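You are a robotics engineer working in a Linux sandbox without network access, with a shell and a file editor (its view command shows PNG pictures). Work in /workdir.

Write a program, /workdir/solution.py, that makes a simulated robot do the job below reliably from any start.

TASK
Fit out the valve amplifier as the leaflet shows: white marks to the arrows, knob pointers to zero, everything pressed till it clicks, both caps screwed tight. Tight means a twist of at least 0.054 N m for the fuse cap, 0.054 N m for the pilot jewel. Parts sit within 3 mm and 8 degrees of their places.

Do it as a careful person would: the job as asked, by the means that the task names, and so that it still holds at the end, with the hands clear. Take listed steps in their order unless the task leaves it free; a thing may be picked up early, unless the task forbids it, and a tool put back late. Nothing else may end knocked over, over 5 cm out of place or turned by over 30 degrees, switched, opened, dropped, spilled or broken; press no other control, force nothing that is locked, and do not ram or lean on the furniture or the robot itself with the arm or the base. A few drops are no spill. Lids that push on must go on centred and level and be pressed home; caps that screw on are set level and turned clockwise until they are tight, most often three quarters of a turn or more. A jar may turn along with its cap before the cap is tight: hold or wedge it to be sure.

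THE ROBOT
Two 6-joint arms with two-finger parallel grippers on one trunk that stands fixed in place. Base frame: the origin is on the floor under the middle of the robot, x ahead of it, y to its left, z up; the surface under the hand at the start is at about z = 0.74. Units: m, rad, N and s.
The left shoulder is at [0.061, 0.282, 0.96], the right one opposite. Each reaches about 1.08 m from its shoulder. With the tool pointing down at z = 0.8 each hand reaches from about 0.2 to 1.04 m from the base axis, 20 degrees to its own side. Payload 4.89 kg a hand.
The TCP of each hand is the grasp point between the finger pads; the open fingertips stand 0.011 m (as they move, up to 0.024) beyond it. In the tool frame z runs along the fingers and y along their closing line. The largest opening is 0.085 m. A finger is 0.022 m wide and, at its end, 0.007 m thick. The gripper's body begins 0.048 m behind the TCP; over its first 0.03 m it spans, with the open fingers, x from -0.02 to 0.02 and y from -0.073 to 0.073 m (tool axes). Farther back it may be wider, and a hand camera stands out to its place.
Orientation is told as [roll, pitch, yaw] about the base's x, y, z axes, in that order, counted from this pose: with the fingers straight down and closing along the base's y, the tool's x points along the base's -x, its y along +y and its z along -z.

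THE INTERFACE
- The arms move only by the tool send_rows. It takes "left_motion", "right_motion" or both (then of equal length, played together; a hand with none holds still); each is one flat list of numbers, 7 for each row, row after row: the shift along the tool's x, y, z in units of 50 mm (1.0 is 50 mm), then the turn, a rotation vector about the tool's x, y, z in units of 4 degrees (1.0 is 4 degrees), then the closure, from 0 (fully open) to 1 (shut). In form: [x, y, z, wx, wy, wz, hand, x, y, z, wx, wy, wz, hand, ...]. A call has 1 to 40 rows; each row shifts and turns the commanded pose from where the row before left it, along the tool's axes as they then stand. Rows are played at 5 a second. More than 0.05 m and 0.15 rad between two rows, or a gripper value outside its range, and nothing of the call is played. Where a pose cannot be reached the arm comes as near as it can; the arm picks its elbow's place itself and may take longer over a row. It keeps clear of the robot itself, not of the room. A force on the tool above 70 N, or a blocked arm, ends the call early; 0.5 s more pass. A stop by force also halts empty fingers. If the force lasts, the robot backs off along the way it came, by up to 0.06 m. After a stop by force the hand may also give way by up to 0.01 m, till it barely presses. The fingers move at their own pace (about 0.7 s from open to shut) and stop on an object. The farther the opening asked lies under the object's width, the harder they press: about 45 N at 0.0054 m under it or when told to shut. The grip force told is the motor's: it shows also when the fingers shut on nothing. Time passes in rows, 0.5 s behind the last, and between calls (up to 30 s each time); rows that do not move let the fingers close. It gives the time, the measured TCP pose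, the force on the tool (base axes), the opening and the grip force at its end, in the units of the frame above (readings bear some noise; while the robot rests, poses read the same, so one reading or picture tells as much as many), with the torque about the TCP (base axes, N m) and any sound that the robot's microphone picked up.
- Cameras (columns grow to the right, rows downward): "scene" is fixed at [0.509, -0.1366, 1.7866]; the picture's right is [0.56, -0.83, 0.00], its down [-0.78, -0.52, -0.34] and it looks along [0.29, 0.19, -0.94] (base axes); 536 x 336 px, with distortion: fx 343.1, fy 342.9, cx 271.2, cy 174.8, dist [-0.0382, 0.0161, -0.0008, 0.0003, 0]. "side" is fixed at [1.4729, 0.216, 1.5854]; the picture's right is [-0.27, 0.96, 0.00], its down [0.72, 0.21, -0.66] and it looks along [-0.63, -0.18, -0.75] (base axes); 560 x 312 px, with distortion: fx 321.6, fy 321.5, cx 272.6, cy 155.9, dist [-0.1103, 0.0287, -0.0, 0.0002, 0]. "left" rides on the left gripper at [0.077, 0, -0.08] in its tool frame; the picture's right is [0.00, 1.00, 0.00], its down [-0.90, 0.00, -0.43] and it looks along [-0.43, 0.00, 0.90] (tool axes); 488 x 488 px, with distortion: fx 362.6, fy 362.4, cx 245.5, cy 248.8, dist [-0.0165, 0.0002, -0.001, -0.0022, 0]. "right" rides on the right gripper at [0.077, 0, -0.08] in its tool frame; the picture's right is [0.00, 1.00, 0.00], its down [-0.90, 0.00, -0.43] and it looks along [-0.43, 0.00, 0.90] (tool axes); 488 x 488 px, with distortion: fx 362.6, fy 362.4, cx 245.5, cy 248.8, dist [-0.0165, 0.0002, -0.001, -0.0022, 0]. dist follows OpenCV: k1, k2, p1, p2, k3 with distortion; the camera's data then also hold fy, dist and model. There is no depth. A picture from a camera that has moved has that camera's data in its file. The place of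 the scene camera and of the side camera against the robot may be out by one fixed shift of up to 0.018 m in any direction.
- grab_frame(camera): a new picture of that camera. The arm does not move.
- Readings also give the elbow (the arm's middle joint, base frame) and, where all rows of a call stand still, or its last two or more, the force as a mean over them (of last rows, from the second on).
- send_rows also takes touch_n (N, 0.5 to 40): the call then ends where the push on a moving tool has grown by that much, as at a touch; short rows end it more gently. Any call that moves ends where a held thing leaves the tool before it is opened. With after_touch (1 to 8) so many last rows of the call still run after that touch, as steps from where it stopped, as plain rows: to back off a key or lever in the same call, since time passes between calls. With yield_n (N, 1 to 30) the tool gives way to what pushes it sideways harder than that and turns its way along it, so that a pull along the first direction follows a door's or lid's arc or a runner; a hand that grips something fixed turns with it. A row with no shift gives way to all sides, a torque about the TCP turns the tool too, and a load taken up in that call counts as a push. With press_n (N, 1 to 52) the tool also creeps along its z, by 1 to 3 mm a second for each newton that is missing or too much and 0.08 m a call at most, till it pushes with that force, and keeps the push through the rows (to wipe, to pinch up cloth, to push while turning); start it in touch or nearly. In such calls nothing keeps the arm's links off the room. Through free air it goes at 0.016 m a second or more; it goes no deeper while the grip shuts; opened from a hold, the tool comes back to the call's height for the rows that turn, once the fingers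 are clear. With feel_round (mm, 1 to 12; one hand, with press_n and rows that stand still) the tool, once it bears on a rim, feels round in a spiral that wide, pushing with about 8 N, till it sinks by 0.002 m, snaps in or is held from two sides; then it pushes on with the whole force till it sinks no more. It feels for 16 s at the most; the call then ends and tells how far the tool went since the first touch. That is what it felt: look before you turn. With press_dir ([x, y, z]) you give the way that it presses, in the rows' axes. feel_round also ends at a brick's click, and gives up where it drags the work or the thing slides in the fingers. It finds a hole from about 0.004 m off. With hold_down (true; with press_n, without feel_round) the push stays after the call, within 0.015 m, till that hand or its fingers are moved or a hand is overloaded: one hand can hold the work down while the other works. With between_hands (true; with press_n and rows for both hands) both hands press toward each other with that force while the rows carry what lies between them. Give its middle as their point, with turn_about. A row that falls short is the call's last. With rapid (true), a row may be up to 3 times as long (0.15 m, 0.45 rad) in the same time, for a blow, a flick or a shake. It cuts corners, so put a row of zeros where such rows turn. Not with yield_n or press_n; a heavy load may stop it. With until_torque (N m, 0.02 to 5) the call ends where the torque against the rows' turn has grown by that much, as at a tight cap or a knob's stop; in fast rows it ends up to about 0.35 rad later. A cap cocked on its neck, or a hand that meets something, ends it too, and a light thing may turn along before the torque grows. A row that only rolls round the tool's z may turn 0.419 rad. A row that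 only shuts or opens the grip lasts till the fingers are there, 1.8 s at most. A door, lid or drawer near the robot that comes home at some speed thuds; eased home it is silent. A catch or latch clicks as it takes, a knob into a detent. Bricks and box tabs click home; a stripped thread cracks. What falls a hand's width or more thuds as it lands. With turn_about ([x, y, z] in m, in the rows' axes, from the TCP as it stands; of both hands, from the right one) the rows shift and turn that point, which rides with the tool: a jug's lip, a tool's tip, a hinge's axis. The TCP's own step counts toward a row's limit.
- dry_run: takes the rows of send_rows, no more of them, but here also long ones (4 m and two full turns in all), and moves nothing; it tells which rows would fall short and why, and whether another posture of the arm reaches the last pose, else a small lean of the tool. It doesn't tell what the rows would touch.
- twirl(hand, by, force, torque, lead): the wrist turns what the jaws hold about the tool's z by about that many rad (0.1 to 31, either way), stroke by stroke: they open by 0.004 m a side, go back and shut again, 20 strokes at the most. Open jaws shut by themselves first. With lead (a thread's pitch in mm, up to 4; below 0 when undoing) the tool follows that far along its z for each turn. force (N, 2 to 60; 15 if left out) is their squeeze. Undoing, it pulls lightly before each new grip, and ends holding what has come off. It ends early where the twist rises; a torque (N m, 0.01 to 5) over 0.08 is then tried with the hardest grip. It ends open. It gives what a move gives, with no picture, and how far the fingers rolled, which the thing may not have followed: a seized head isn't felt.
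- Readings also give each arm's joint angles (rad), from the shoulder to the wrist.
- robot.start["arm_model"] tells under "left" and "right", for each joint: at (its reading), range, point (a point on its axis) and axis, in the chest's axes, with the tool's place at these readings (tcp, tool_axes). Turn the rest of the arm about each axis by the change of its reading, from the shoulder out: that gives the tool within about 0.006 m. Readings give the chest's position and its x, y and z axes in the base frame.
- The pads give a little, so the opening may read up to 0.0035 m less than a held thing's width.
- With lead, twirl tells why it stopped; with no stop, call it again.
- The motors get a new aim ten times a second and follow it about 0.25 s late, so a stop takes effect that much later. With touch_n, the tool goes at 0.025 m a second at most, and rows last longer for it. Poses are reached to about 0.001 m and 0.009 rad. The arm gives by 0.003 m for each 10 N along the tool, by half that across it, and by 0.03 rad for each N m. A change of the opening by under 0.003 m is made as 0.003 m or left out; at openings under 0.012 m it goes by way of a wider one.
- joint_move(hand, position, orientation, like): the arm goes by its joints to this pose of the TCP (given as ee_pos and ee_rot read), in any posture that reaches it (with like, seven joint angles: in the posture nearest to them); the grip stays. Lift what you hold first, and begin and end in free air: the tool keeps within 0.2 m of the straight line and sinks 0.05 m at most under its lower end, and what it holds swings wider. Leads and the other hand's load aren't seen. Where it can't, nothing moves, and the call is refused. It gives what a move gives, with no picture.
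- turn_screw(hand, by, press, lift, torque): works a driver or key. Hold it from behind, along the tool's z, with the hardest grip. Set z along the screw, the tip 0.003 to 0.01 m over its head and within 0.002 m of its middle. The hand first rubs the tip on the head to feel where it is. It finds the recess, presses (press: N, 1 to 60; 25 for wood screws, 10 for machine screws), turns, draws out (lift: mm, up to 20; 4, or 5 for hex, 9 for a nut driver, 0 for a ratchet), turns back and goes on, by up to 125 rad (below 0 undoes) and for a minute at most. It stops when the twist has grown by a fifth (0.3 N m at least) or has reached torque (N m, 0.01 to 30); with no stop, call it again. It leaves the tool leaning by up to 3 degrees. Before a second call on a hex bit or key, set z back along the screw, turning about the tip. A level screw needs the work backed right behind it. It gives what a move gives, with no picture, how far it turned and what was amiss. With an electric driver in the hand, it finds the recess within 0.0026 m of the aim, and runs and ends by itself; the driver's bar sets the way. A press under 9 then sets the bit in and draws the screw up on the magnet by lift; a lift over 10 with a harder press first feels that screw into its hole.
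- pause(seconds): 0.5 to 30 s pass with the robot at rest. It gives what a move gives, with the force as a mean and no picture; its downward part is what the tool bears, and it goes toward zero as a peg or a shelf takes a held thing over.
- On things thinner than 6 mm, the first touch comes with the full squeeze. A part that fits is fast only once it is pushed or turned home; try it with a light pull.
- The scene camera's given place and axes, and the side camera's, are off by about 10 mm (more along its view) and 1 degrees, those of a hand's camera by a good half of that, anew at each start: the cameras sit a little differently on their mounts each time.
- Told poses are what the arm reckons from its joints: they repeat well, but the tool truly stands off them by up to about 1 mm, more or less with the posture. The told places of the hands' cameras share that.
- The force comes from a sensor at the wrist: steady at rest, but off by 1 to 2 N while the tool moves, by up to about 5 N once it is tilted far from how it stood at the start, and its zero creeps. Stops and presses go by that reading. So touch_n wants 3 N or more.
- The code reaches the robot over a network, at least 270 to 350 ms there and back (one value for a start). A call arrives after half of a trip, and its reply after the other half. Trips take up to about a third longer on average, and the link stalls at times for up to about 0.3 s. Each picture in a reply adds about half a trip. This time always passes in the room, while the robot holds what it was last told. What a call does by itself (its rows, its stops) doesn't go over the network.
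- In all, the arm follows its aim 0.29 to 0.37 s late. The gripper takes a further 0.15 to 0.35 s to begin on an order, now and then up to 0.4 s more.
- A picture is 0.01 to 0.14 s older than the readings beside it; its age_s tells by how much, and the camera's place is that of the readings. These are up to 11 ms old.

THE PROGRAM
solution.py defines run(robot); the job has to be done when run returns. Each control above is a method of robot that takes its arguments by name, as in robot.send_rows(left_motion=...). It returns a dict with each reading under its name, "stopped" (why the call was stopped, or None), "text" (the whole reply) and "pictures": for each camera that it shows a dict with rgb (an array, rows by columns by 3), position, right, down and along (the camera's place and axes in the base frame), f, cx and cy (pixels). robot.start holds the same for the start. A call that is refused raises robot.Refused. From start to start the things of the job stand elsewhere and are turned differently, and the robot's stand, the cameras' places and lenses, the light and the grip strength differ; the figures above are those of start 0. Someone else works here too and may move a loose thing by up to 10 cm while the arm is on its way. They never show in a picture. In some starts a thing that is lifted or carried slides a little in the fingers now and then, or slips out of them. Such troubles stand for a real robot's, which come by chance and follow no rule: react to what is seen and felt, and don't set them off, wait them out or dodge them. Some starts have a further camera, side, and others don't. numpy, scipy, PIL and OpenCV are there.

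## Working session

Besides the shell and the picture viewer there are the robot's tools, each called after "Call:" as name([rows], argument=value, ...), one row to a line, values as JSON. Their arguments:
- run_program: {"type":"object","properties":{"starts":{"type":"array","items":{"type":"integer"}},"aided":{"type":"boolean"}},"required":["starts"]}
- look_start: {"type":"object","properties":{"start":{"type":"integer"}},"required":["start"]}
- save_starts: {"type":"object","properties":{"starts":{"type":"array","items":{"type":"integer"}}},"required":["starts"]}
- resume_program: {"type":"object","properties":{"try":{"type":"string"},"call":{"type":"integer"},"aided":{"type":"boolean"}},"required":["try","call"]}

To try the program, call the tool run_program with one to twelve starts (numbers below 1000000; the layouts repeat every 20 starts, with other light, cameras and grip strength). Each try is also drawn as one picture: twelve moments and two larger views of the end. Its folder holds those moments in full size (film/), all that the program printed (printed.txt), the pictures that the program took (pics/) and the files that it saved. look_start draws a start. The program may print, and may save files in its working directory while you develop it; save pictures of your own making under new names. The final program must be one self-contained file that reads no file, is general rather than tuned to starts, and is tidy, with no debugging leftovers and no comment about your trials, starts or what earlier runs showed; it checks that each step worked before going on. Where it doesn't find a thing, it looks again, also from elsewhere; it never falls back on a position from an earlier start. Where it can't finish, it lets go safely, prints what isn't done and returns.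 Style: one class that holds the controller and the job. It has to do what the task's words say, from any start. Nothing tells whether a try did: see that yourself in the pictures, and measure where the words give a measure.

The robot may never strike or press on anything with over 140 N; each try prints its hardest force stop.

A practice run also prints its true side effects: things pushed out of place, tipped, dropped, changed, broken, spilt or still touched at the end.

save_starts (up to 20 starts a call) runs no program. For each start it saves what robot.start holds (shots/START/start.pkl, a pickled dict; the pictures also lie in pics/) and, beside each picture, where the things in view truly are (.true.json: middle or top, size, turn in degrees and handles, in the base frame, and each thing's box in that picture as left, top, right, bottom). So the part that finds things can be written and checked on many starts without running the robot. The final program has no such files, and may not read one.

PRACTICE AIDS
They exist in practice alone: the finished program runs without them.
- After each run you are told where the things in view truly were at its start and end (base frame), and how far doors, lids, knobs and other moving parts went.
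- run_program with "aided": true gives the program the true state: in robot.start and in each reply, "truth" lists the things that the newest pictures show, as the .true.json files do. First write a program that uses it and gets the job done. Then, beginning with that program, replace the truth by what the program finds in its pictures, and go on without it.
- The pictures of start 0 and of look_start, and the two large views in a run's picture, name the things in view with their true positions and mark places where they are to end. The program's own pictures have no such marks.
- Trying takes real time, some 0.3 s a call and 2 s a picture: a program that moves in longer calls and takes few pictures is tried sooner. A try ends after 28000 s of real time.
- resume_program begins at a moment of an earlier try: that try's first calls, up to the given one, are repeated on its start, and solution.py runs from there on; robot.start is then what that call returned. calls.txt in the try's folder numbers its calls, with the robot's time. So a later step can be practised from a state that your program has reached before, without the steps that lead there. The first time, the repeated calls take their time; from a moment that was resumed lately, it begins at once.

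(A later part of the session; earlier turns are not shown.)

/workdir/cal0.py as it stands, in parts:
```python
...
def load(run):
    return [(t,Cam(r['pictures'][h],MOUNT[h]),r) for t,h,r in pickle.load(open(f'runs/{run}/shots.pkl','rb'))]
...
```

```bash
cd /workdir && ls -la && cat base.py && cat x5.py && cat cal0.py
```

```text
total 96
drwxr-xr-x  7 agent agent 4096 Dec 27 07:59 .
drwxr-xr-x 22 root  root  4096 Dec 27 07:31 ..
-rw-r--r--  1 agent agent  539 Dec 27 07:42 ba.pkl
-rw-r--r--  1 agent agent 1120 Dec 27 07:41 ba0.py
-rw-r--r--  1 agent agent 3609 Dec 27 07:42 ba1.py
-rw-r--r--  1 agent agent 3784 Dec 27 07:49 base.py
-rw-r--r--  1 agent agent 2535 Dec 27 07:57 cal0.py
-rw-r--r--  1 agent agent  402 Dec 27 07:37 geo.py
-rw-r--r--  1 agent agent 1304 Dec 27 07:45 kin.py
-rw-r--r--  1 agent agent 1062 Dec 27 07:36 mont.py
drwxr-xr-x  2 agent agent 4096 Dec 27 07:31 pics
drwxr-xr-x 10 agent agent 4096 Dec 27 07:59 runs
drwxr-xr-x 22 agent agent 4096 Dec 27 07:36 shots
-rw-r--r--  1 agent agent 5752 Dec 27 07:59 solution.py
drwxr-xr-x  3 agent agent 4096 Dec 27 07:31 start0
-rw-r--r--  1 agent agent  534 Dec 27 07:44 sv.py
drwxr-xr-x  2 agent agent 4096 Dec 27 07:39 v
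-rw-r--r--  1 agent agent  903 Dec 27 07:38 x1.py
-rw-r--r--  1 agent agent 1225 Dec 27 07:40 x2.py
-rw-r--r--  1 agent agent 2964 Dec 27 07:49 x3.py
-rw-r--r--  1 agent agent 2964 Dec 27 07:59 x3_old.py
-rw-r--r--  1 agent agent 1062 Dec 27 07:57 x4.py
-rw-r--r--  1 agent agent 1968 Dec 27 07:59 x5.py
import numpy as np, cv2, pickle, time
from scipy.spatial.transform import Rotation as Rot
DOWN=np.diag([-1.,1.,-1.])
np.set_printoptions(precision=4,suppress=True,linewidth=200)
def ori(roll=0,pitch=0,yaw=0): return Rot.from_euler('xyz',[roll,pitch,yaw],degrees=True).as_matrix()@DOWN
class B:
    def __init__(s,robot):
        s.r=robot; s.last=robot.start; s.grip={'left':0.,'right':0.}; s.shots=[]
        s.cmd={h:s.pose(h) for h in ('left','right')}
    def pose(s,h):
        return np.array(s.last[h+'_ee_pos']),Rot.from_euler('xyz',s.last[h+'_ee_rot']).as_matrix()@DOWN
    def base(s,h): return s.cmd[h]
    def dn(s,h): return [float(x) for x in s.pose(h)[1].T@np.array([0,0,-1.])]
    def rows(s,h,p,R,step=0.04,g=None,frm=None):
        p0,R0=frm if frm is not None else s.base(h)
        p=np.array(p,float)
        rv=Rot.from_matrix(R0.T@R).as_rotvec()
        n=max(1,int(np.ceil(max(np.linalg.norm(p-p0)/step,np.linalg.norm(rv)/0.14))))
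        out=[];Rc=R0
        for i in range(n):
            out.append(list(Rc.T@(p-p0)/n/0.05)+list(np.degrees(rv/n)/4)+[s.grip[h] if g is None else g])
            Rc=Rc@Rot.from_rotvec(rv/n).as_matrix()
        return out
    def send(s,h,rows,**k):
        for i in range(0,len(rows),40):
            s.last=s.r.send_rows(**{h+'_motion':[float(x) for r in rows[i:i+40] for x in r]},**k)
            s.grip[h]=rows[i:i+40][-1][6]
            p,R=s.cmd[h]
            for r in rows[i:i+40]:
                p=p+R@np.array(r[:3])*0.05; R=R@Rot.from_rotvec(np.radians(np.array(r[3:6])*4)).as_matrix()
            s.cmd[h]=(p,R)
            if s.last['stopped'] or 'press_n' in k or 'yield_n' in k or 'out of reach' in s.last['text']: s.cmd[h]=s.pose(h)
            if s.last['stopped']: print('STOP',s.last['stopped']); break
        return s.last
    def go(s,h,p,R,step=0.04,g=None,**k):
        return s.send(h,s.rows(h,p,R,step,g),**k)
    def shot(s,h,tag=''):
        r=s.r.grab_frame(camera=h)
        if h+'_ee_pos' in r: s.last=r
        s.shots.append((tag,h,{k:v for k,v in r.items()}))
        return r['pictures'][h]
    def save(s,n='shots.pkl'): pickle.dump(s.shots,open(n,'wb'))
    def st(s,h,tag=''):
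        r=s.last
        snd=[l for l in r['text'].split('\n') if not l.startswith(('left_','right_','chest','clock','left joints','right joints'))]
        print(f"{tag:12s} t={r['clock']:.1f} p={np.round(np.array(r[h+'_ee_pos'])*1000,1)} r={np.round(np.degrees(r[h+'_ee_rot']),1)} F={r[h+'_wrist_force']} T={r[h+'_torque']} w={r[h+'_width']} gf={r[h+'_finger_force']} {snd}")
    def still(s,h,n=1,g=None,**k):
        return s.send(h,[[0]*6+[s.grip[h] if g is None else g]]*n,**k)
    def rel(s,h,d,n=1,rot=(0,0,0),g=None,**k):
        R=s.cmd[h][1]
        return s.send(h,[list(R.T@np.array(d,float)/n/0.05)+[x/4/n for x in rot]+[s.grip[h] if g is None else g]]*n,**k)
    def truth(s,name=''):
        r=s.r.grab_frame(camera='scene')
        for t in r['truth']:
            if name in t['name']: print('   ',t['name'],t['centre'],t['yaw'],t['tilt'],t['foot_top_z'],{k:v for k,v in t.items() if k not in('name','centre','yaw','tilt','foot_top_z','box')})
def G(w): return float(np.clip(1-w/0.085,0,1))
def goto(b,h,p,R,g=None,step=0.04):
    for i in range(3):
        b.go(h,p,R,step,g)
        P,Q=b.pose(h)
        if b.last['stopped'] or 'out of reach' in b.last['text']: b.st(h,'!!!'); return
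        if np.linalg.norm(P-p)<0.0012 and np.linalg.norm(Rot.from_matrix(Q.T@R).as_rotvec())<0.008: return
        print('   resync',(P-p)*1000); b.cmd[h]=(P,Q)
def tr(b,*names):
    r=b.r.grab_frame(camera='scene')
    print('    TRUE',' | '.join(f"{t['name'][:7]} {np.round(np.array(t['centre'])*1000).astype(int)} {t['yaw']:.0f} {t['tilt']}" for t in r['truth'] if any(n in t['name'] for n in names)))
def letgo(b,h,w,name):
    b.still(h,4,press_n=1,press_dir=b.dn(h)); b.st(h,'eased')
    b.still(h,1,g=G(w+0.008)); b.st(h,'open')
    b.rel(h,[-0.0,0,0.03],2); b.st(h,'up30'); b.cmd[h]=b.pose(h)
    b.shot(h,name+' done'); tr(b,name)
def small(b,h,name,src,yaw,w,dst,dz,force,dyaw=0,off=(0,0)):
    src=np.array(src); R=ori(0,0,yaw)
    goto(b,h,[src[0],src[1],0.88],R,g=G(w+0.014))
    goto(b,h,src,R); b.shot(h,name+' at')
    b.still(h,1,g=1); b.st(h,name+' grip')
    b.go(h,[src[0],src[1],0.88],R)
    R=ori(0,0,dyaw); z=src[2]+dz
    b.go(h,[dst[0],dst[1],0.88],R)
    goto(b,h,[dst[0]+off[0],dst[1]+off[1],z+0.006],R); b.st(h,'over'); b.shot(h,name+' over'); tr(b,name)
    b.rel(h,[0,0,-0.03],20,touch_n=3); b.st(h,'touch')
    for f in force:
        b.still(h,8,press_n=f,press_dir=b.dn(h)); b.st(h,f'press{f}')
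        if 'snap' in b.last['text'] or 'click' in b.last['text']: break
    b.shot(h,name+' pressed'); tr(b,name)
def run(robot):
    b=B(robot); h='left'
    small(b,h,'bulb',(0.758,0.265,0.790),0,0.011,(0.77,0.12),0.8085-0.749,(4,8,12,16,22)); letgo(b,h,0.011,'bulb')
    small(b,h,'fuse',(0.758,0.335,0.795),0,0.0063,(0.77,0.17),0.813-0.749,(4,8,12,16,22)); letgo(b,h,0.0063,'fuse')
    for name,src,w,dst,dz in (('jewel',(0.69,0.30,0.777),0.023,(0.77,0.12),0.828-0.749),('fuse cap',(0.69,0.37,0.780),0.019,(0.77,0.17),0.835-0.749)):
        small(b,h,name,src,0,w,dst,dz,(4,))
        for k in range(2):
            b.last=robot.twirl(hand=h,by=8,force=15,torque=0.07,lead=1.5); b.st(h,'twirl'); b.cmd[h]=b.pose(h); tr(b,name)
            if 'twist' in b.last['text']: break
        b.grip[h]=G(w+0.01); b.rel(h,[0,0,0.04],2); b.shot(h,name+' done'); tr(b,name)
    goto(b,h,[0.7,0.33,1.0],ori()); h='right'
    for src,yaw,d,off,dy in (((0.76,-0.365,0.779),25,0.06,(0,0),0),((0.76,-0.225,0.779),8,0.0,(0.0015,0),10)):
        small(b,h,'knob',src,yaw,0.022,(0.77,d),0.8115-0.749,(4,8,12,16,22),dy,off); letgo(b,h,0.022,'knob')
    b.save()
import pickle,cv2,numpy as np
from scipy.spatial.transform import Rotation as Rot
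np.set_printoptions(precision=4,suppress=True,linewidth=200)
MOUNT={'left':np.r_[np.array([0.0641,-5.3798,-4.9455])/1000,np.radians([0.0863,-0.3969,-0.1917])],'right':np.r_[np.array([1.1343,-1.984,-5.6384])/1000,np.radians([-0.3582,-0.3998,0.3574])]}
class Cam:
    def __init__(s,p,m):
        R=np.array([p['right'],p['down'],p['along']]).T; U,_,V=np.linalg.svd(R);R=U@V
        s.o=p['position']+R@m[:3]; s.R=R@Rot.from_rotvec(m[3:]).as_matrix(); s.rgb=p['rgb']
        s.K=np.array([[p['f'],0,p['cx']],[0,p['fy'],p['cy']],[0,0,1]]); s.d=np.array(p['dist'])
    def proj(s,X):
        X=np.asarray(X,float); c=(X-s.o)@s.R; x=c[...,0]/c[...,2];y=c[...,1]/c[...,2];r=x*x+y*y;k=s.d
        f=1+k[0]*r+k[1]*r*r
        return np.stack([s.K[0,0]*(x*f+2*k[2]*x*y+k[3]*(r+2*x*x))+s.K[0,2],s.K[1,1]*(y*f+k[2]*(r+2*y*y)+2*k[3]*x*y)+s.K[1,2]],-1)
    def samp(s,X):
        uv=s.proj(X).astype(np.float32); return cv2.remap(s.rgb,uv[...,0],uv[...,1],cv2.INTER_CUBIC)
def load(run):
    return [(t,Cam(r['pictures'][h],MOUNT[h]),r) for t,h,r in pickle.load(open(f'runs/{run}/shots.pkl','rb'))]
def plan(c,x,y,z,half,ppm=8,grid=5):
    t=(np.arange(-half*ppm,half*ppm)+0.5)/ppm/1000
    X=np.stack(np.broadcast_arrays(x-t[:,None],y-t[None],z),-1); im=c.samp(X).copy()
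    for k in range(-(half//grid)*grid,half+1,grid):
        p=int((k+half)*ppm)
        for k2 in range(-(half//grid)*grid,half+1,grid): cv2.circle(im,(p,int((k2+half)*ppm)),1,(255,0,255) if k or k2 else (0,255,0),-1)
    return im
def elev(c,x,y,z0,z1,half,ppm=8,grid=5):
    d=np.array([x,y])-c.o[:2]; d/=np.linalg.norm(d); side=np.array([d[1],-d[0],0])
    t=(np.arange(-half*ppm,half*ppm)+0.5)/ppm/1000; zz=z1-(np.arange(int(round((z1-z0)*1000*ppm)))+0.5)/ppm/1000
    X=np.array([x,y,0])+t[None,:,None]*side+zz[:,None,None]*np.array([0,0,1]); im=c.samp(X).copy()
    for z in range(int(np.ceil(z0*1000/grid))*grid,int(z1*1000)+1,grid):
        v=int((z1*1000-z)*ppm)
        if z%10==0: cv2.putText(im,str(z),(0,v+4),0,0.4,(255,0,255),1)
        for k in range(-(half//grid)*grid,half+1,grid): cv2.circle(im,(int((k+half)*ppm),v),1,(255,0,255) if k else (0,255,0),-1)
    return im
def row(ims):
    H=max(i.shape[0] for i in ims); return np.hstack([np.pad(i,((0,H-i.shape[0]),(0,0),(0,0))) for i in ims])
def col(ims):
    W=max(i.shape[1] for i in ims); return np.vstack([np.pad(i,((0,0),(0,W-i.shape[1]),(0,0))) for i in ims])
def show(im,n='a'): cv2.imwrite(f'v/{n}.png',im[...,::-1])
```

```bash
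cd /workdir && cat ba1.py && cat x3_old.py && cat kin.py && cat mont.py geo.py sv.py && ls runs runs/* | head -150
```

```text
import pickle,cv2,numpy as np,sys
from geo import *
from scipy.optimize import least_squares
from scipy.spatial.transform import Rotation as Rot
from scipy.spatial import cKDTree
from scipy import ndimage as ndi
np.set_printoptions(precision=4,suppress=True,linewidth=200)
S=pickle.load(open(sys.argv[1],'rb'))
P=[r['pictures'][h] for t,h,r in S]; H=[0 if h=='left' else 1 for t,h,r in S]
def dots(rgb,s=1.3):
    g=np.log(rgb.astype(float).mean(2)+20)
    g=rgb.astype(float).mean(2)
    L=ndi.gaussian_laplace(g,s)*s*s
    a=ndi.gaussian_filter(g,s,order=(2,0));b=ndi.gaussian_filter(g,s,order=(0,2));c=ndi.gaussian_filter(g,s,order=(1,1))
    e=((a+b)/2-np.sqrt((a-b)**2/4+c*c))*s*s
    m=(L==ndi.maximum_filter(L,3))&(e>2.5)&(e>0.18*L)
    m[:3]=m[-3:]=0;m[:,:3]=m[:,-3:]=0
    v,u=np.nonzero(m)
    du=(L[v,u-1]-L[v,u+1])/2/(L[v,u-1]+L[v,u+1]-2*L[v,u]);dv=(L[v-1,u]-L[v+1,u])/2/(L[v-1,u]+L[v+1,u]-2*L[v,u])
    return np.c_[u+du,v+dv]
D=[dots(p['rgb']) for p in P]
sock=[(0.8374,0.0493+0.056*k) for k in (2,1,0,-1,-2,-3)]+[(0.912,0.0718-0.0585*k) for k in range(3)]
dial=[(0.7741,0.0586-0.0575*k) for k in range(4)]
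def model(g):
    zs,rp,zp,rd=g[:4]; c=g[4:].reshape(-1,2)
    a=np.radians(22.5+45*np.arange(8)); b=np.radians(150-30*np.arange(11))
    return np.array([[x+rp*np.cos(t),y+rp*np.sin(t),zs] for x,y in c[:9] for t in a]+[[x+rd*np.cos(t),y+rd*np.sin(t),zp] for x,y in c[9:] for t in b])
def proj(p,X,m,k=(0,0,0),e=np.zeros(6)):
    R=np.array([p['right'],p['down'],p['along']]).T; U,_,V=np.linalg.svd(R);R=U@V
    o=p['position']+R@(m[:3]+e[:3]); R=R@Rot.from_rotvec(m[3:]+e[3:]).as_matrix()
    K=np.array([[p['f']+k[0],0,p['cx']+k[1]],[0,p['fy']+k[0],p['cy']+k[2]],[0,0,1]])
    return cv2.projectPoints((X-o)@R,np.zeros(3),np.zeros(3),K,np.array(p['dist']))[0][:,0]
g=np.r_[0.82,0.0087,0.805,0.018,np.ravel(sock+dial)]
X=model(g)
# per-view shift search
M=[]
for i,p in enumerate(P):
    uv=proj(p,X,np.zeros(6)); T=cKDTree(D[i]); best=[]
    ok=(uv>5).all(1)&(uv<483).all(1)
    G=np.array([(a,b) for a in range(-30,31) for b in range(-30,31)])
    d=T.query((uv[ok][None]+G[:,None]).reshape(-1,2))[0].reshape(len(G),-1)
    sc=np.exp(-d*d/8).sum(1); sh=G[sc.argmax()]
    d,j=T.query(uv+sh); k=np.nonzero(d<3.5)[0]; M.append((k,D[i][j[k]]))
x=np.r_[g,np.zeros(12),np.zeros(6)]; n=len(g)
for it in range(6):
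    free=it>=5 and len(sys.argv)>2
    def res(x):
        X=model(x[:n]); 
        return np.concatenate([(proj(p,X[k],x[n+6*h:n+6*h+6],x[n+12+3*h:n+15+3*h]*free)-uv).ravel() for p,h,(k,uv) in zip(P,H,M)]+[x[-6:]*0.01])
    r=least_squares(res,x,loss='soft_l1',f_scale=0.4,x_scale='jac');x=r.x
    X=model(x[:n]);M=[]
    for i,(p,h) in enumerate(zip(P,H)):
        d,j=cKDTree(D[i]).query(proj(p,X,x[n+6*h:n+6*h+6],x[n+12+3*h:n+15+3*h]*free));k=np.nonzero(d<(3 if it<3 else 2))[0];M.append((k,D[i][j[k]]))
    print(it,sum(len(k) for k,_ in M),np.sqrt(np.mean(r.fun**2)))
print(x[:4]*1000);print(x[4:n].reshape(-1,2)*1000);print(x[n:n+12].reshape(2,6)*[1000,1000,1000,57.3,57.3,57.3]);print(x[-6:])
for i,(p,h,(k,uv)) in enumerate(zip(P,H,M)):
    f=lambda e:(proj(p,X[k],x[n+6*h:n+6*h+6],x[n+12+3*h:n+15+3*h]*free,e)-uv).ravel()
    r=least_squares(f,np.zeros(6),loss='soft_l1',f_scale=0.3,x_scale=0.001)
    r2=least_squares(lambda t:(proj(p,X[k]+t,x[n+6*h:n+6*h+6],x[n+12+3*h:n+15+3*h]*free)-uv).ravel(),np.zeros(3),loss='soft_l1',f_scale=0.3,x_scale=0.001)
    print(i,len(k),'%.2f %.2f %.2f'%(np.sqrt(np.mean(f(np.zeros(6))**2)),np.sqrt(np.mean(r2.fun**2)),np.sqrt(np.mean(r.fun**2))),r2.x*1000,r.x*[1000,1000,1000,57.3,57.3,57.3])
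pickle.dump((x,n),open('ba.pkl','wb'))
def fit(b,h,name,src,yaw,w,tilt,dst,dz,force,lift=0.16,dyaw=0,via=None,shots=True):
    src=np.array(src); R=ori(0,-tilt,yaw)
    P=b.pose(h)[0]
    goto(b,h,[min(src[0],0.86),src[1],0.97],R,g=G(w+0.014))
    goto(b,h,src+[0,0,0.05],R); b.shot(h,name+' above')
    goto(b,h,src,R)
    b.still(h,1,g=1); b.st(h,name+' grip')
    b.rel(h,[0,0,0.03],2)
    R=ori(0,-tilt,dyaw); z=src[2]+dz
    b.go(h,[min(src[0],0.87),src[1],src[2]+lift],ori(0,-tilt,yaw)); b.shot(h,name+' lift')
    if via: b.go(h,via,R)
    b.go(h,[dst[0]-0.05,dst[1],z+0.045],R)
    goto(b,h,[dst[0],dst[1],z+0.022],R); b.st(h,'over'); b.shot(h,name+' over')
    b.rel(h,[0,0,-0.03],15,touch_n=3); b.st(h,'touch')
    for f in force:
        b.still(h,8,press_n=f,press_dir=b.dn(h)); b.st(h,f'press{f}')
        if 'snap' in b.last['text'] or 'click' in b.last['text']: break
    b.shot(h,name+' pressed')
    return w
def letgo(b,h,w,name,probe=False):
    if probe:
        b.still(h,2); b.st(h,'still')
        b.rel(h,[0,0,0.002],1); b.st(h,'up2')
    b.still(h,1,g=G(w+0.007)); b.st(h,'open')
    if probe: b.rel(h,[0,0,0.002],1); b.st(h,'up2')
    b.rel(h,[-0.0,0,0.03],2); b.st(h,'up30'); b.cmd[h]=b.pose(h)
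    b.rel(h,[-0.05,0,0.04],2); tr(b,name[:4])
def run(robot):
    b=B(robot); h='left'
    for k,a in enumerate([('rect',(0.925,0.405,0.828),15,0.041,25,(0.918,0.075),0.047,(12,22,28),0.16,0,(0.85,0.12,0.985)),
              ('power',(0.925,0.265,0.841),15,0.036,30,(0.918,-0.05),0.047,(12,22,28),0.16,0,(0.85,0.12,0.995)),
              ('power',(0.925,0.335,0.841),1,0.036,30,(0.918,0.012),0.047,(12,22,28),0.16,0,(0.85,0.12,0.995)),
              ('input',(0.84,0.335,0.808),-6,0.034,25,(0.838,-0.13),0.047,(12,22,28),0.10,0,(0.80,0.2,0.93)),
              ('can',(0.84,0.265,0.82),-11,0.034,15,(0.838,0.11),0.047,(12,22,28),0.10,0,None),
              ('can',(0.84,0.405,0.82),-22,0.034,15,(0.838,0.17),0.047,(12,22,28),0.10,0,None)]):
        w=fit(b,h,*a); letgo(b,h,w,a[0],k==0)
    goto(b,h,[0.7,0.33,1.0],ori()); h='right'
    for y,yaw,d in ((-0.225,-5,0.05),(-0.295,-23,-0.01),(-0.365,-23,-0.07)):
        w=fit(b,h,'preamp',(0.925,y,0.824),yaw,0.029,12,(0.838,d),0.047,(12,22,28),0.11,0,(0.79,-0.2,0.95)); letgo(b,h,w,'prea')
    for y,d in ((-0.225,0.05),(-0.295,-0.01),(-0.365,-0.07)):
        src=np.array((0.84,y,0.83)); R=ori(0,-15,0)
        goto(b,h,src+[0,0,0.13],R,g=G(0.05)); goto(b,h,src+[0,0,0.05],R); b.shot(h,'shield above'); goto(b,h,src,R)
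        b.still(h,1,g=1); b.st(h,'grip'); b.rel(h,[0,0,0.15],4); b.shot(h,'shield lift')
        goto(b,h,[0.838,d,0.968],R); b.shot(h,'shield over')
        b.rel(h,[0,0,-0.10],25,touch_n=3); b.st(h,'touch')
        for f in (6,12,22):
            b.still(h,8,press_n=f,press_dir=b.dn(h)); b.st(h,f'press{f}')
            if 'snap' in b.last['text'] or 'click' in b.last['text']: break
        b.shot(h,'shield pressed'); letgo(b,h,0.036,'valve sh')
    goto(b,h,[0.7,-0.33,1.0],ori())
    tr(b,'')
    b.save()
import numpy as np,pickle
from scipy.spatial.transform import Rotation as Rot
from scipy.optimize import least_squares
from base import ori
M=pickle.load(open('shots/0/start.pkl','rb'))['arm_model']
def fk(h,q):
    m=M[h];R=np.eye(3);t=np.zeros(3)
    for a,p,q0,qi in zip(m['axis'],m['point'],m['at'],q):
        Ri=Rot.from_rotvec(np.array(a)*(qi-q0)).as_matrix(); p=np.array(p)
        t=t+R@(p-Ri@p);R=R@Ri
    return R@m['tcp']+t+[0,0,0.96],R@np.array(m['tool_axes']).T
def ik(h,p,R):
    m=M[h];idx=[0,1,3,4,5,6];rg=np.array(m['range'])[idx]
    def f(x):
        q=np.zeros(7);q[idx]=x;P,Q=fk(h,q)
        return np.r_[P-p,0.3*Rot.from_matrix(Q@R.T).as_rotvec()]
    r=least_squares(f,np.array(m['at'])[idx],bounds=rg.T)
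    return r.x,np.linalg.norm(r.fun)
if __name__=='__main__':
    for h,p,yaws in [('left',(0.918,-0.05,0.92),(0,-20,20)),('left',(0.918,0.012,0.92),(0,-20)),('left',(0.918,0.075,0.92),(0,-20)),('left',(0.84,0.075,1.0),(0,)),('left',(0.838,-0.13,0.87),(0,-20)),('left',(0.78,-0.05,0.93),(0,)),('right',(0.838,0.05,0.9),(0,20)),('right',(0.838,0.05,0.97),(0,20)),('right',(0.77,0.06,0.88),(0,))]:
        for yaw in yaws:
            print(h,p,yaw,' '.join('%d:%.2f%s'%(t,(r:=ik(h,np.array(p),ori(0,-t,yaw)))[0][2],'!' if r[1]>1e-3 else '') for t in (0,5,10,15,20,25,30,35)))
import pickle,numpy as np,cv2,sys
def load(s): return pickle.load(open(f'shots/{s}/start.pkl','rb'))
if __name__=='__main__':
    for cam in ['scene','left','right']:
        for g in range(0,20,10 if cam!='scene' else 12):
            pass
    ims=[load(s)['pictures']['scene']['rgb'] for s in range(20)]
    for i,im in enumerate(ims): print(i,im.shape, list(load(i)['pictures'].keys()), load(i)['pictures']['left']['rgb'].shape,load(i)['pictures']['left']['f'])
    def grid(ims,nc):
        H=max(i.shape[0] for i in ims);W=max(i.shape[1] for i in ims)
        nr=(len(ims)+nc-1)//nc
        o=np.zeros((nr*H,nc*W,3),np.uint8)
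        for k,i in enumerate(ims):
            o[k//nc*H:k//nc*H+i.shape[0],k%nc*W:k%nc*W+i.shape[1]]=i
        return o
    cv2.imwrite('v/scene_a.png',grid(ims[:12],3)[...,::-1])
    cv2.imwrite('v/scene_b.png',grid(ims[12:],3)[...,::-1])
    d=load(0)
    for c in ['scene','left','right','side']:
        cv2.imwrite(f'v/{c}0.png',cv2.resize(d['pictures'][c]['rgb'],None,fx=2.5,fy=2.5,interpolation=cv2.INTER_CUBIC)[...,::-1])
import numpy as np, cv2
def ray(p,uv):
    K=np.array([[p['f'],0,p['cx']],[0,p.get('fy',p['f']),p['cy']],[0,0,1]])
    n=cv2.undistortPoints(np.array(uv,float).reshape(-1,1,2),K,np.array(p['dist'],float)).reshape(-1,2)
    return n[:,:1]*np.array(p['right'])+n[:,1:]*np.array(p['down'])+np.array(p['along'])
def onz(p,uv,z):
    r=ray(p,uv); o=np.array(p['position'])
    return o+r*((z-o[2])/r[:,2:])
import pickle,cv2,numpy as np,sys
S=pickle.load(open(sys.argv[1]+'/shots.pkl','rb'))
idx=[int(i) for i in sys.argv[3:]] or range(len(S))
ims=[]
for i in idx:
    t,h,r=S[i]; im=np.ascontiguousarray(r['pictures'][h]['rgb'][::-1,::-1]); 
    if im.shape[0]!=488: im=cv2.resize(im[::-1,::-1],(488,488))
    cv2.putText(im,f'{i} {t}',(5,480),0,0.6,(255,0,255),2); ims.append(im)
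nc=int(sys.argv[2])
while len(ims)%nc: ims.append(ims[0]*0)
cv2.imwrite('v/a.png',np.vstack([np.hstack(ims[i:i+nc]) for i in range(0,len(ims),nc)])[...,::-1])
runs:
002_start777
003_start0
004_start0
005_start0
006_start0
007_start0
008_start0
009_start0

runs/002_start777:
pics

runs/003_start0:
calls.txt
film
film.png
pics
printed.txt
shots.pkl
solution.py

runs/004_start0:
calls.txt
film
film.png
pics
printed.txt
shots.pkl
solution.py

runs/005_start0:
calls.txt
film
film.png
pics
printed.txt
shots.pkl
solution.py

runs/006_start0:
calls.txt
film
film.png
pics
printed.txt
shots.pkl
solution.py

runs/007_start0:
calls.txt
film
film.png
pics
printed.txt
shots.pkl
solution.py

runs/008_start0:
calls.txt
film
film.png
pics
printed.txt
shots.pkl
solution.py

runs/009_start0:
calls.txt
film
film.png
pics
printed.txt
shots.pkl
solution.py
```

View /workdir/start0/pics/000_scene.png

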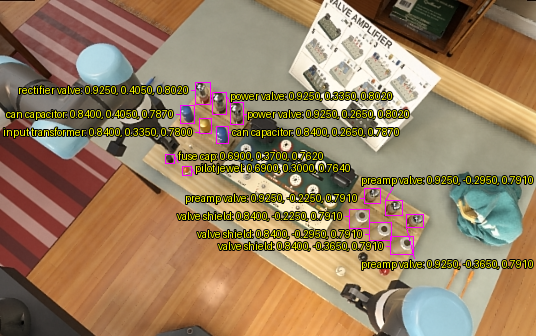

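```bash
cd /workdir && python sv.py runs/003_start0 3 && python -c "
import pickle
for r in ['003','004','006','007','008','009']:
    S=pickle.load(open(f'runs/{r}_start0/shots.pkl','rb')); print(r,[(i,t,h[0]) for i,(t,h,_) in enumerate(S)])
" && cat x1.py x2.py x4.py
```

```text
003 [(0, 'leaf0.16_1.03', 'l'), (1, 'leaf0.16_0.93', 'l'), (2, 'leaf0.05_1.03', 'l'), (3, 'leaf0.05_0.93', 'l'), (4, 'leaf-0.06_1.03', 'l'), (5, 'leaf-0.06_0.93', 'l'), (6, 'leaf', 'l'), (7, 'top0.9_0.0', 'l'), (8, 'top0.78_0.0', 'l'), (9, 'top0.9_0.12', 'l'), (10, 'top0.78_0.12', 'l'), (11, 'top0.9_0.33', 'l'), (12, 'top0.78_0.33', 'l'), (13, 'caps', 'l'), (14, 'top0.9_-0.3', 'r'), (15, 'top0.78_-0.3', 'r'), (16, 'top0.7_-0.3', 'r'), (17, 'top0.9_-0.1', 'r'), (18, 'top0.78_-0.1', 'r'), (19, 'top0.7_-0.1', 'r')]
004 [(0, 'cal0', 'l'), (1, 'cal1', 'l'), (2, 'cal2', 'l'), (3, 'cal3', 'l'), (4, 'cal4', 'l'), (5, 'cal5', 'l'), (6, 'cal6', 'l'), (7, 'cal7', 'l'), (8, 'cal8', 'l'), (9, 'cal9', 'l'), (10, 'cal10', 'l'), (11, 'cal0', 'r'), (12, 'cal1', 'r'), (13, 'cal2', 'r'), (14, 'cal3', 'r'), (15, 'cal4', 'r'), (16, 'cal5', 'r'), (17, 'cal6', 'r'), (18, 'cal7', 'r'), (19, 'cal8', 'r'), (20, 'cal9', 'r'), (21, 'cal10', 'r')]
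006 [(0, 'above', 'l'), (1, 'lift', 'l'), (2, 'over', 'l'), (3, 'touch', 'l'), (4, 'pressed', 'l'), (5, 'above', 'l'), (6, 'lift', 'l'), (7, 'over', 'l'), (8, 'touch', 'l'), (9, 'pressed', 'l'), (10, 'above', 'l'), (11, 'lift', 'l'), (12, 'over', 'l'), (13, 'touch', 'l'), (14, 'pressed', 'l')]
007 [(0, 'rect above', 'l'), (1, 'rect lift', 'l'), (2, 'rect over', 'l'), (3, 'rect pressed', 'l'), (4, 'power above', 'l'), (5, 'power lift', 'l'), (6, 'power over', 'l'), (7, 'power pressed', 'l'), (8, 'power above', 'l'), (9, 'power lift', 'l'), (10, 'power over', 'l'), (11, 'power pressed', 'l'), (12, 'input above', 'l'), (13, 'input lift', 'l'), (14, 'input over', 'l'), (15, 'input pressed', 'l'), (16, 'can above', 'l'), (17, 'can lift', 'l'), (18, 'can over', 'l'), (19, 'can pressed', 'l'), (20, 'can above', 'l'), (21, 'can lift', 'l'), (22, 'can over', 'l'), (23, 'can pressed', 'l'), (24, 'preamp above', 'r'), (25, 'preamp lift', 'r'), (26, 'preamp over', 'r'), (27, 'preamp pressed', 'r'), (28, 'preamp above', 'r'), (29, 'preamp lift', 'r'), (30, 'preamp over', 'r'), (31, 'preamp pressed', 'r'), (32, 'preamp above', 'r'), (33, 'preamp lift', 'r'), (34, 'preamp over', 'r'), (35, 'preamp pressed', 'r'), (36, 'shield above', 'r'), (37, 'shield lift', 'r'), (38, 'shield over', 'r'), (39, 'shield pressed', 'r'), (40, 'shield above', 'r'), (41, 'shield lift', 'r'), (42, 'shield over', 'r'), (43, 'shield pressed', 'r'), (44, 'shield above', 'r'), (45, 'shield lift', 'r'), (46, 'shield over', 'r'), (47, 'shield pressed', 'r')]
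008 [(0, 'hold', 'l'), (1, 'hold', 'l'), (2, 'shaft', 'l'), (3, 'shaft', 'l'), (4, 'caps', 'l'), (5, 'fuse', 'l'), (6, 'cans', 'l'), (7, 'valves', 'l'), (8, 'knobs', 'r'), (9, 'knobs', 'r'), (10, 'shields', 'r'), (11, 'preamps', 'r')]
009 [(0, 'bulb at', 'l'), (1, 'bulb over', 'l'), (2, 'bulb pressed', 'l'), (3, 'bulb done', 'l'), (4, 'fuse at', 'l'), (5, 'fuse over', 'l'), (6, 'fuse pressed', 'l'), (7, 'fuse done', 'l'), (8, 'jewel at', 'l'), (9, 'jewel over', 'l'), (10, 'jewel pressed', 'l'), (11, 'jewel done', 'l'), (12, 'fuse cap at', 'l'), (13, 'fuse cap over', 'l'), (14, 'fuse cap pressed', 'l'), (15, 'fuse cap done', 'l'), (16, 'knob at', 'r'), (17, 'knob over', 'r'), (18, 'knob pressed', 'r'), (19, 'knob done', 'r'), (20, 'knob at', 'r'), (21, 'knob over', 'r'), (22, 'knob pressed', 'r'), (23, 'knob done', 'r')]
def run(robot):
    b=B(robot)
    r=b.go('left',[0.75,0.2,1.05],ori())
    print(r.keys()); print(r['text']); print(r['pictures'].keys())
    r=robot.grab_frame(camera='left'); print(r.keys()); print(r['text'])
    for y in (0.16,0.05,-0.06):
        for z in (1.03,0.93):
            b.go('left',[1.0+0.25*(y-0.05)+(z-0.98)*0.4,y+0.04,z],ori(0,-40,-13)); print(b.pose('left')[0],b.last['left_ee_rot'])
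            b.shot('left',f'leaf{y}_{z}')
    b.go('left',[0.9,0.1,1.05],ori(0,-30,-13)); b.shot('left','leaf')
    for y in (0.0,0.12,0.33):
        for x in (0.9,0.78):
            b.go('left',[x,y,0.92],ori()); print(b.pose('left')[0],b.last['left_ee_rot']); b.shot('left',f'top{x}_{y}')
    b.go('left',[0.65,0.33,0.9],ori()); b.shot('left','caps')
    for y in (-0.3,-0.1):
        for x in (0.9,0.78,0.7):
            b.go('right',[x,y,0.92],ori()); b.shot('right',f'top{x}_{y}')
    b.save()
def run(robot):
    b=B(robot)
    def view(h,tag,target,dist,roll,pitch,yaw):
        R=ori(roll,pitch,yaw)
        al=R@np.array([-0.431,0,0.902]); cam=np.array(target)-al*dist
        p=cam-R@np.array([0.077,0,-0.08])
        b.go(h,p,R); b.go(h,p,R)
        b.last=robot.pause(seconds=0.5)
        pic=b.shot(h,tag); b.shots[-1][2]['state']={k:v for k,v in b.last.items() if k not in('pictures','truth')}
        P,Rm=b.pose(h)
        print(h,tag,p,(P-p)*1000,np.degrees(Rot.from_matrix(R.T@Rm).as_rotvec()),Rm.T@(pic['position']-P),Rm.T@pic['along'],Rm.T@pic['right'])
    for h,sg in (('left',1),('right',-1)):
        b.go(h,[0.8,0.1*sg,1.0],ori())
        for k,(t,d,r,p,y) in enumerate([((0.83,0.03*sg+0.02,0.79),0.25,0,0,0),((0.85,0.05*sg+0.02,0.79),0.2,0,0,0),((0.83,0.02,0.79),0.22,0,0,60),((0.83,0.02,0.79),0.22,0,0,120),((0.83,0.02,0.79),0.22,0,0,-60),((0.83,0.02,0.79),0.22,0,0,-120),
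              ((0.83,0.02,0.79),0.22,20,0,0),((0.83,0.02,0.79),0.22,-20,0,0),((0.83,0.02,0.79),0.22,0,25,0),((0.83,0.02,0.79),0.24,0,-15,0),((0.83,-0.05*sg+0.02,0.79),0.2,0,0,0)]):
            if y==-60: b.go(h,b.pose(h)[0],ori())
            view(h,f'cal{k}',t,d,r,p,y)
        b.go(h,[0.7,0.33*sg,1.0],ori())
    b.save()
def run(robot):
    b=B(robot)
    def view(h,tag,target,dist,pitch,yaw):
        R=ori(0,pitch,yaw)
        al=R@np.array([-0.431,0,0.902]); cam=np.array(target)-al*dist
        p=cam-R@np.array([0.077,0,-0.08])
        b.go(h,p,R); b.still(h); b.st(h,tag); b.shot(h,tag)
    h='left'
    view(h,'hold',(0.77,0.145,0.81),0.15,10,0)
    view(h,'hold',(0.77,0.145,0.81),0.15,-50,0)
    view(h,'shaft',(0.77,0.03,0.81),0.15,-50,0)
    view(h,'shaft',(0.77,0.03,0.81),0.15,10,0)
    b.go(h,[0.7,0.3,0.95],ori(0,-30,0))
    view(h,'caps',(0.69,0.335,0.765),0.16,-45,0)
    view(h,'fuse',(0.758,0.30,0.775),0.16,-40,0)
    b.go(h,[0.75,0.33,0.95],ori(0,-30,0))
    view(h,'cans',(0.84,0.335,0.80),0.21,-45,0)
    view(h,'valves',(0.925,0.335,0.825),0.22,-45,0)
    b.go(h,[0.7,0.33,1.0],ori())
    h='right'
    view(h,'knobs',(0.76,-0.26,0.765),0.16,-40,0)
    view(h,'knobs',(0.76,-0.33,0.765),0.16,-40,0)
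    b.go(h,[0.75,-0.3,0.95],ori(0,-30,0))
    view(h,'shields',(0.84,-0.295,0.81),0.22,-45,0)
    view(h,'preamps',(0.925,-0.26,0.82),0.22,-35,0)
    b.save()
```

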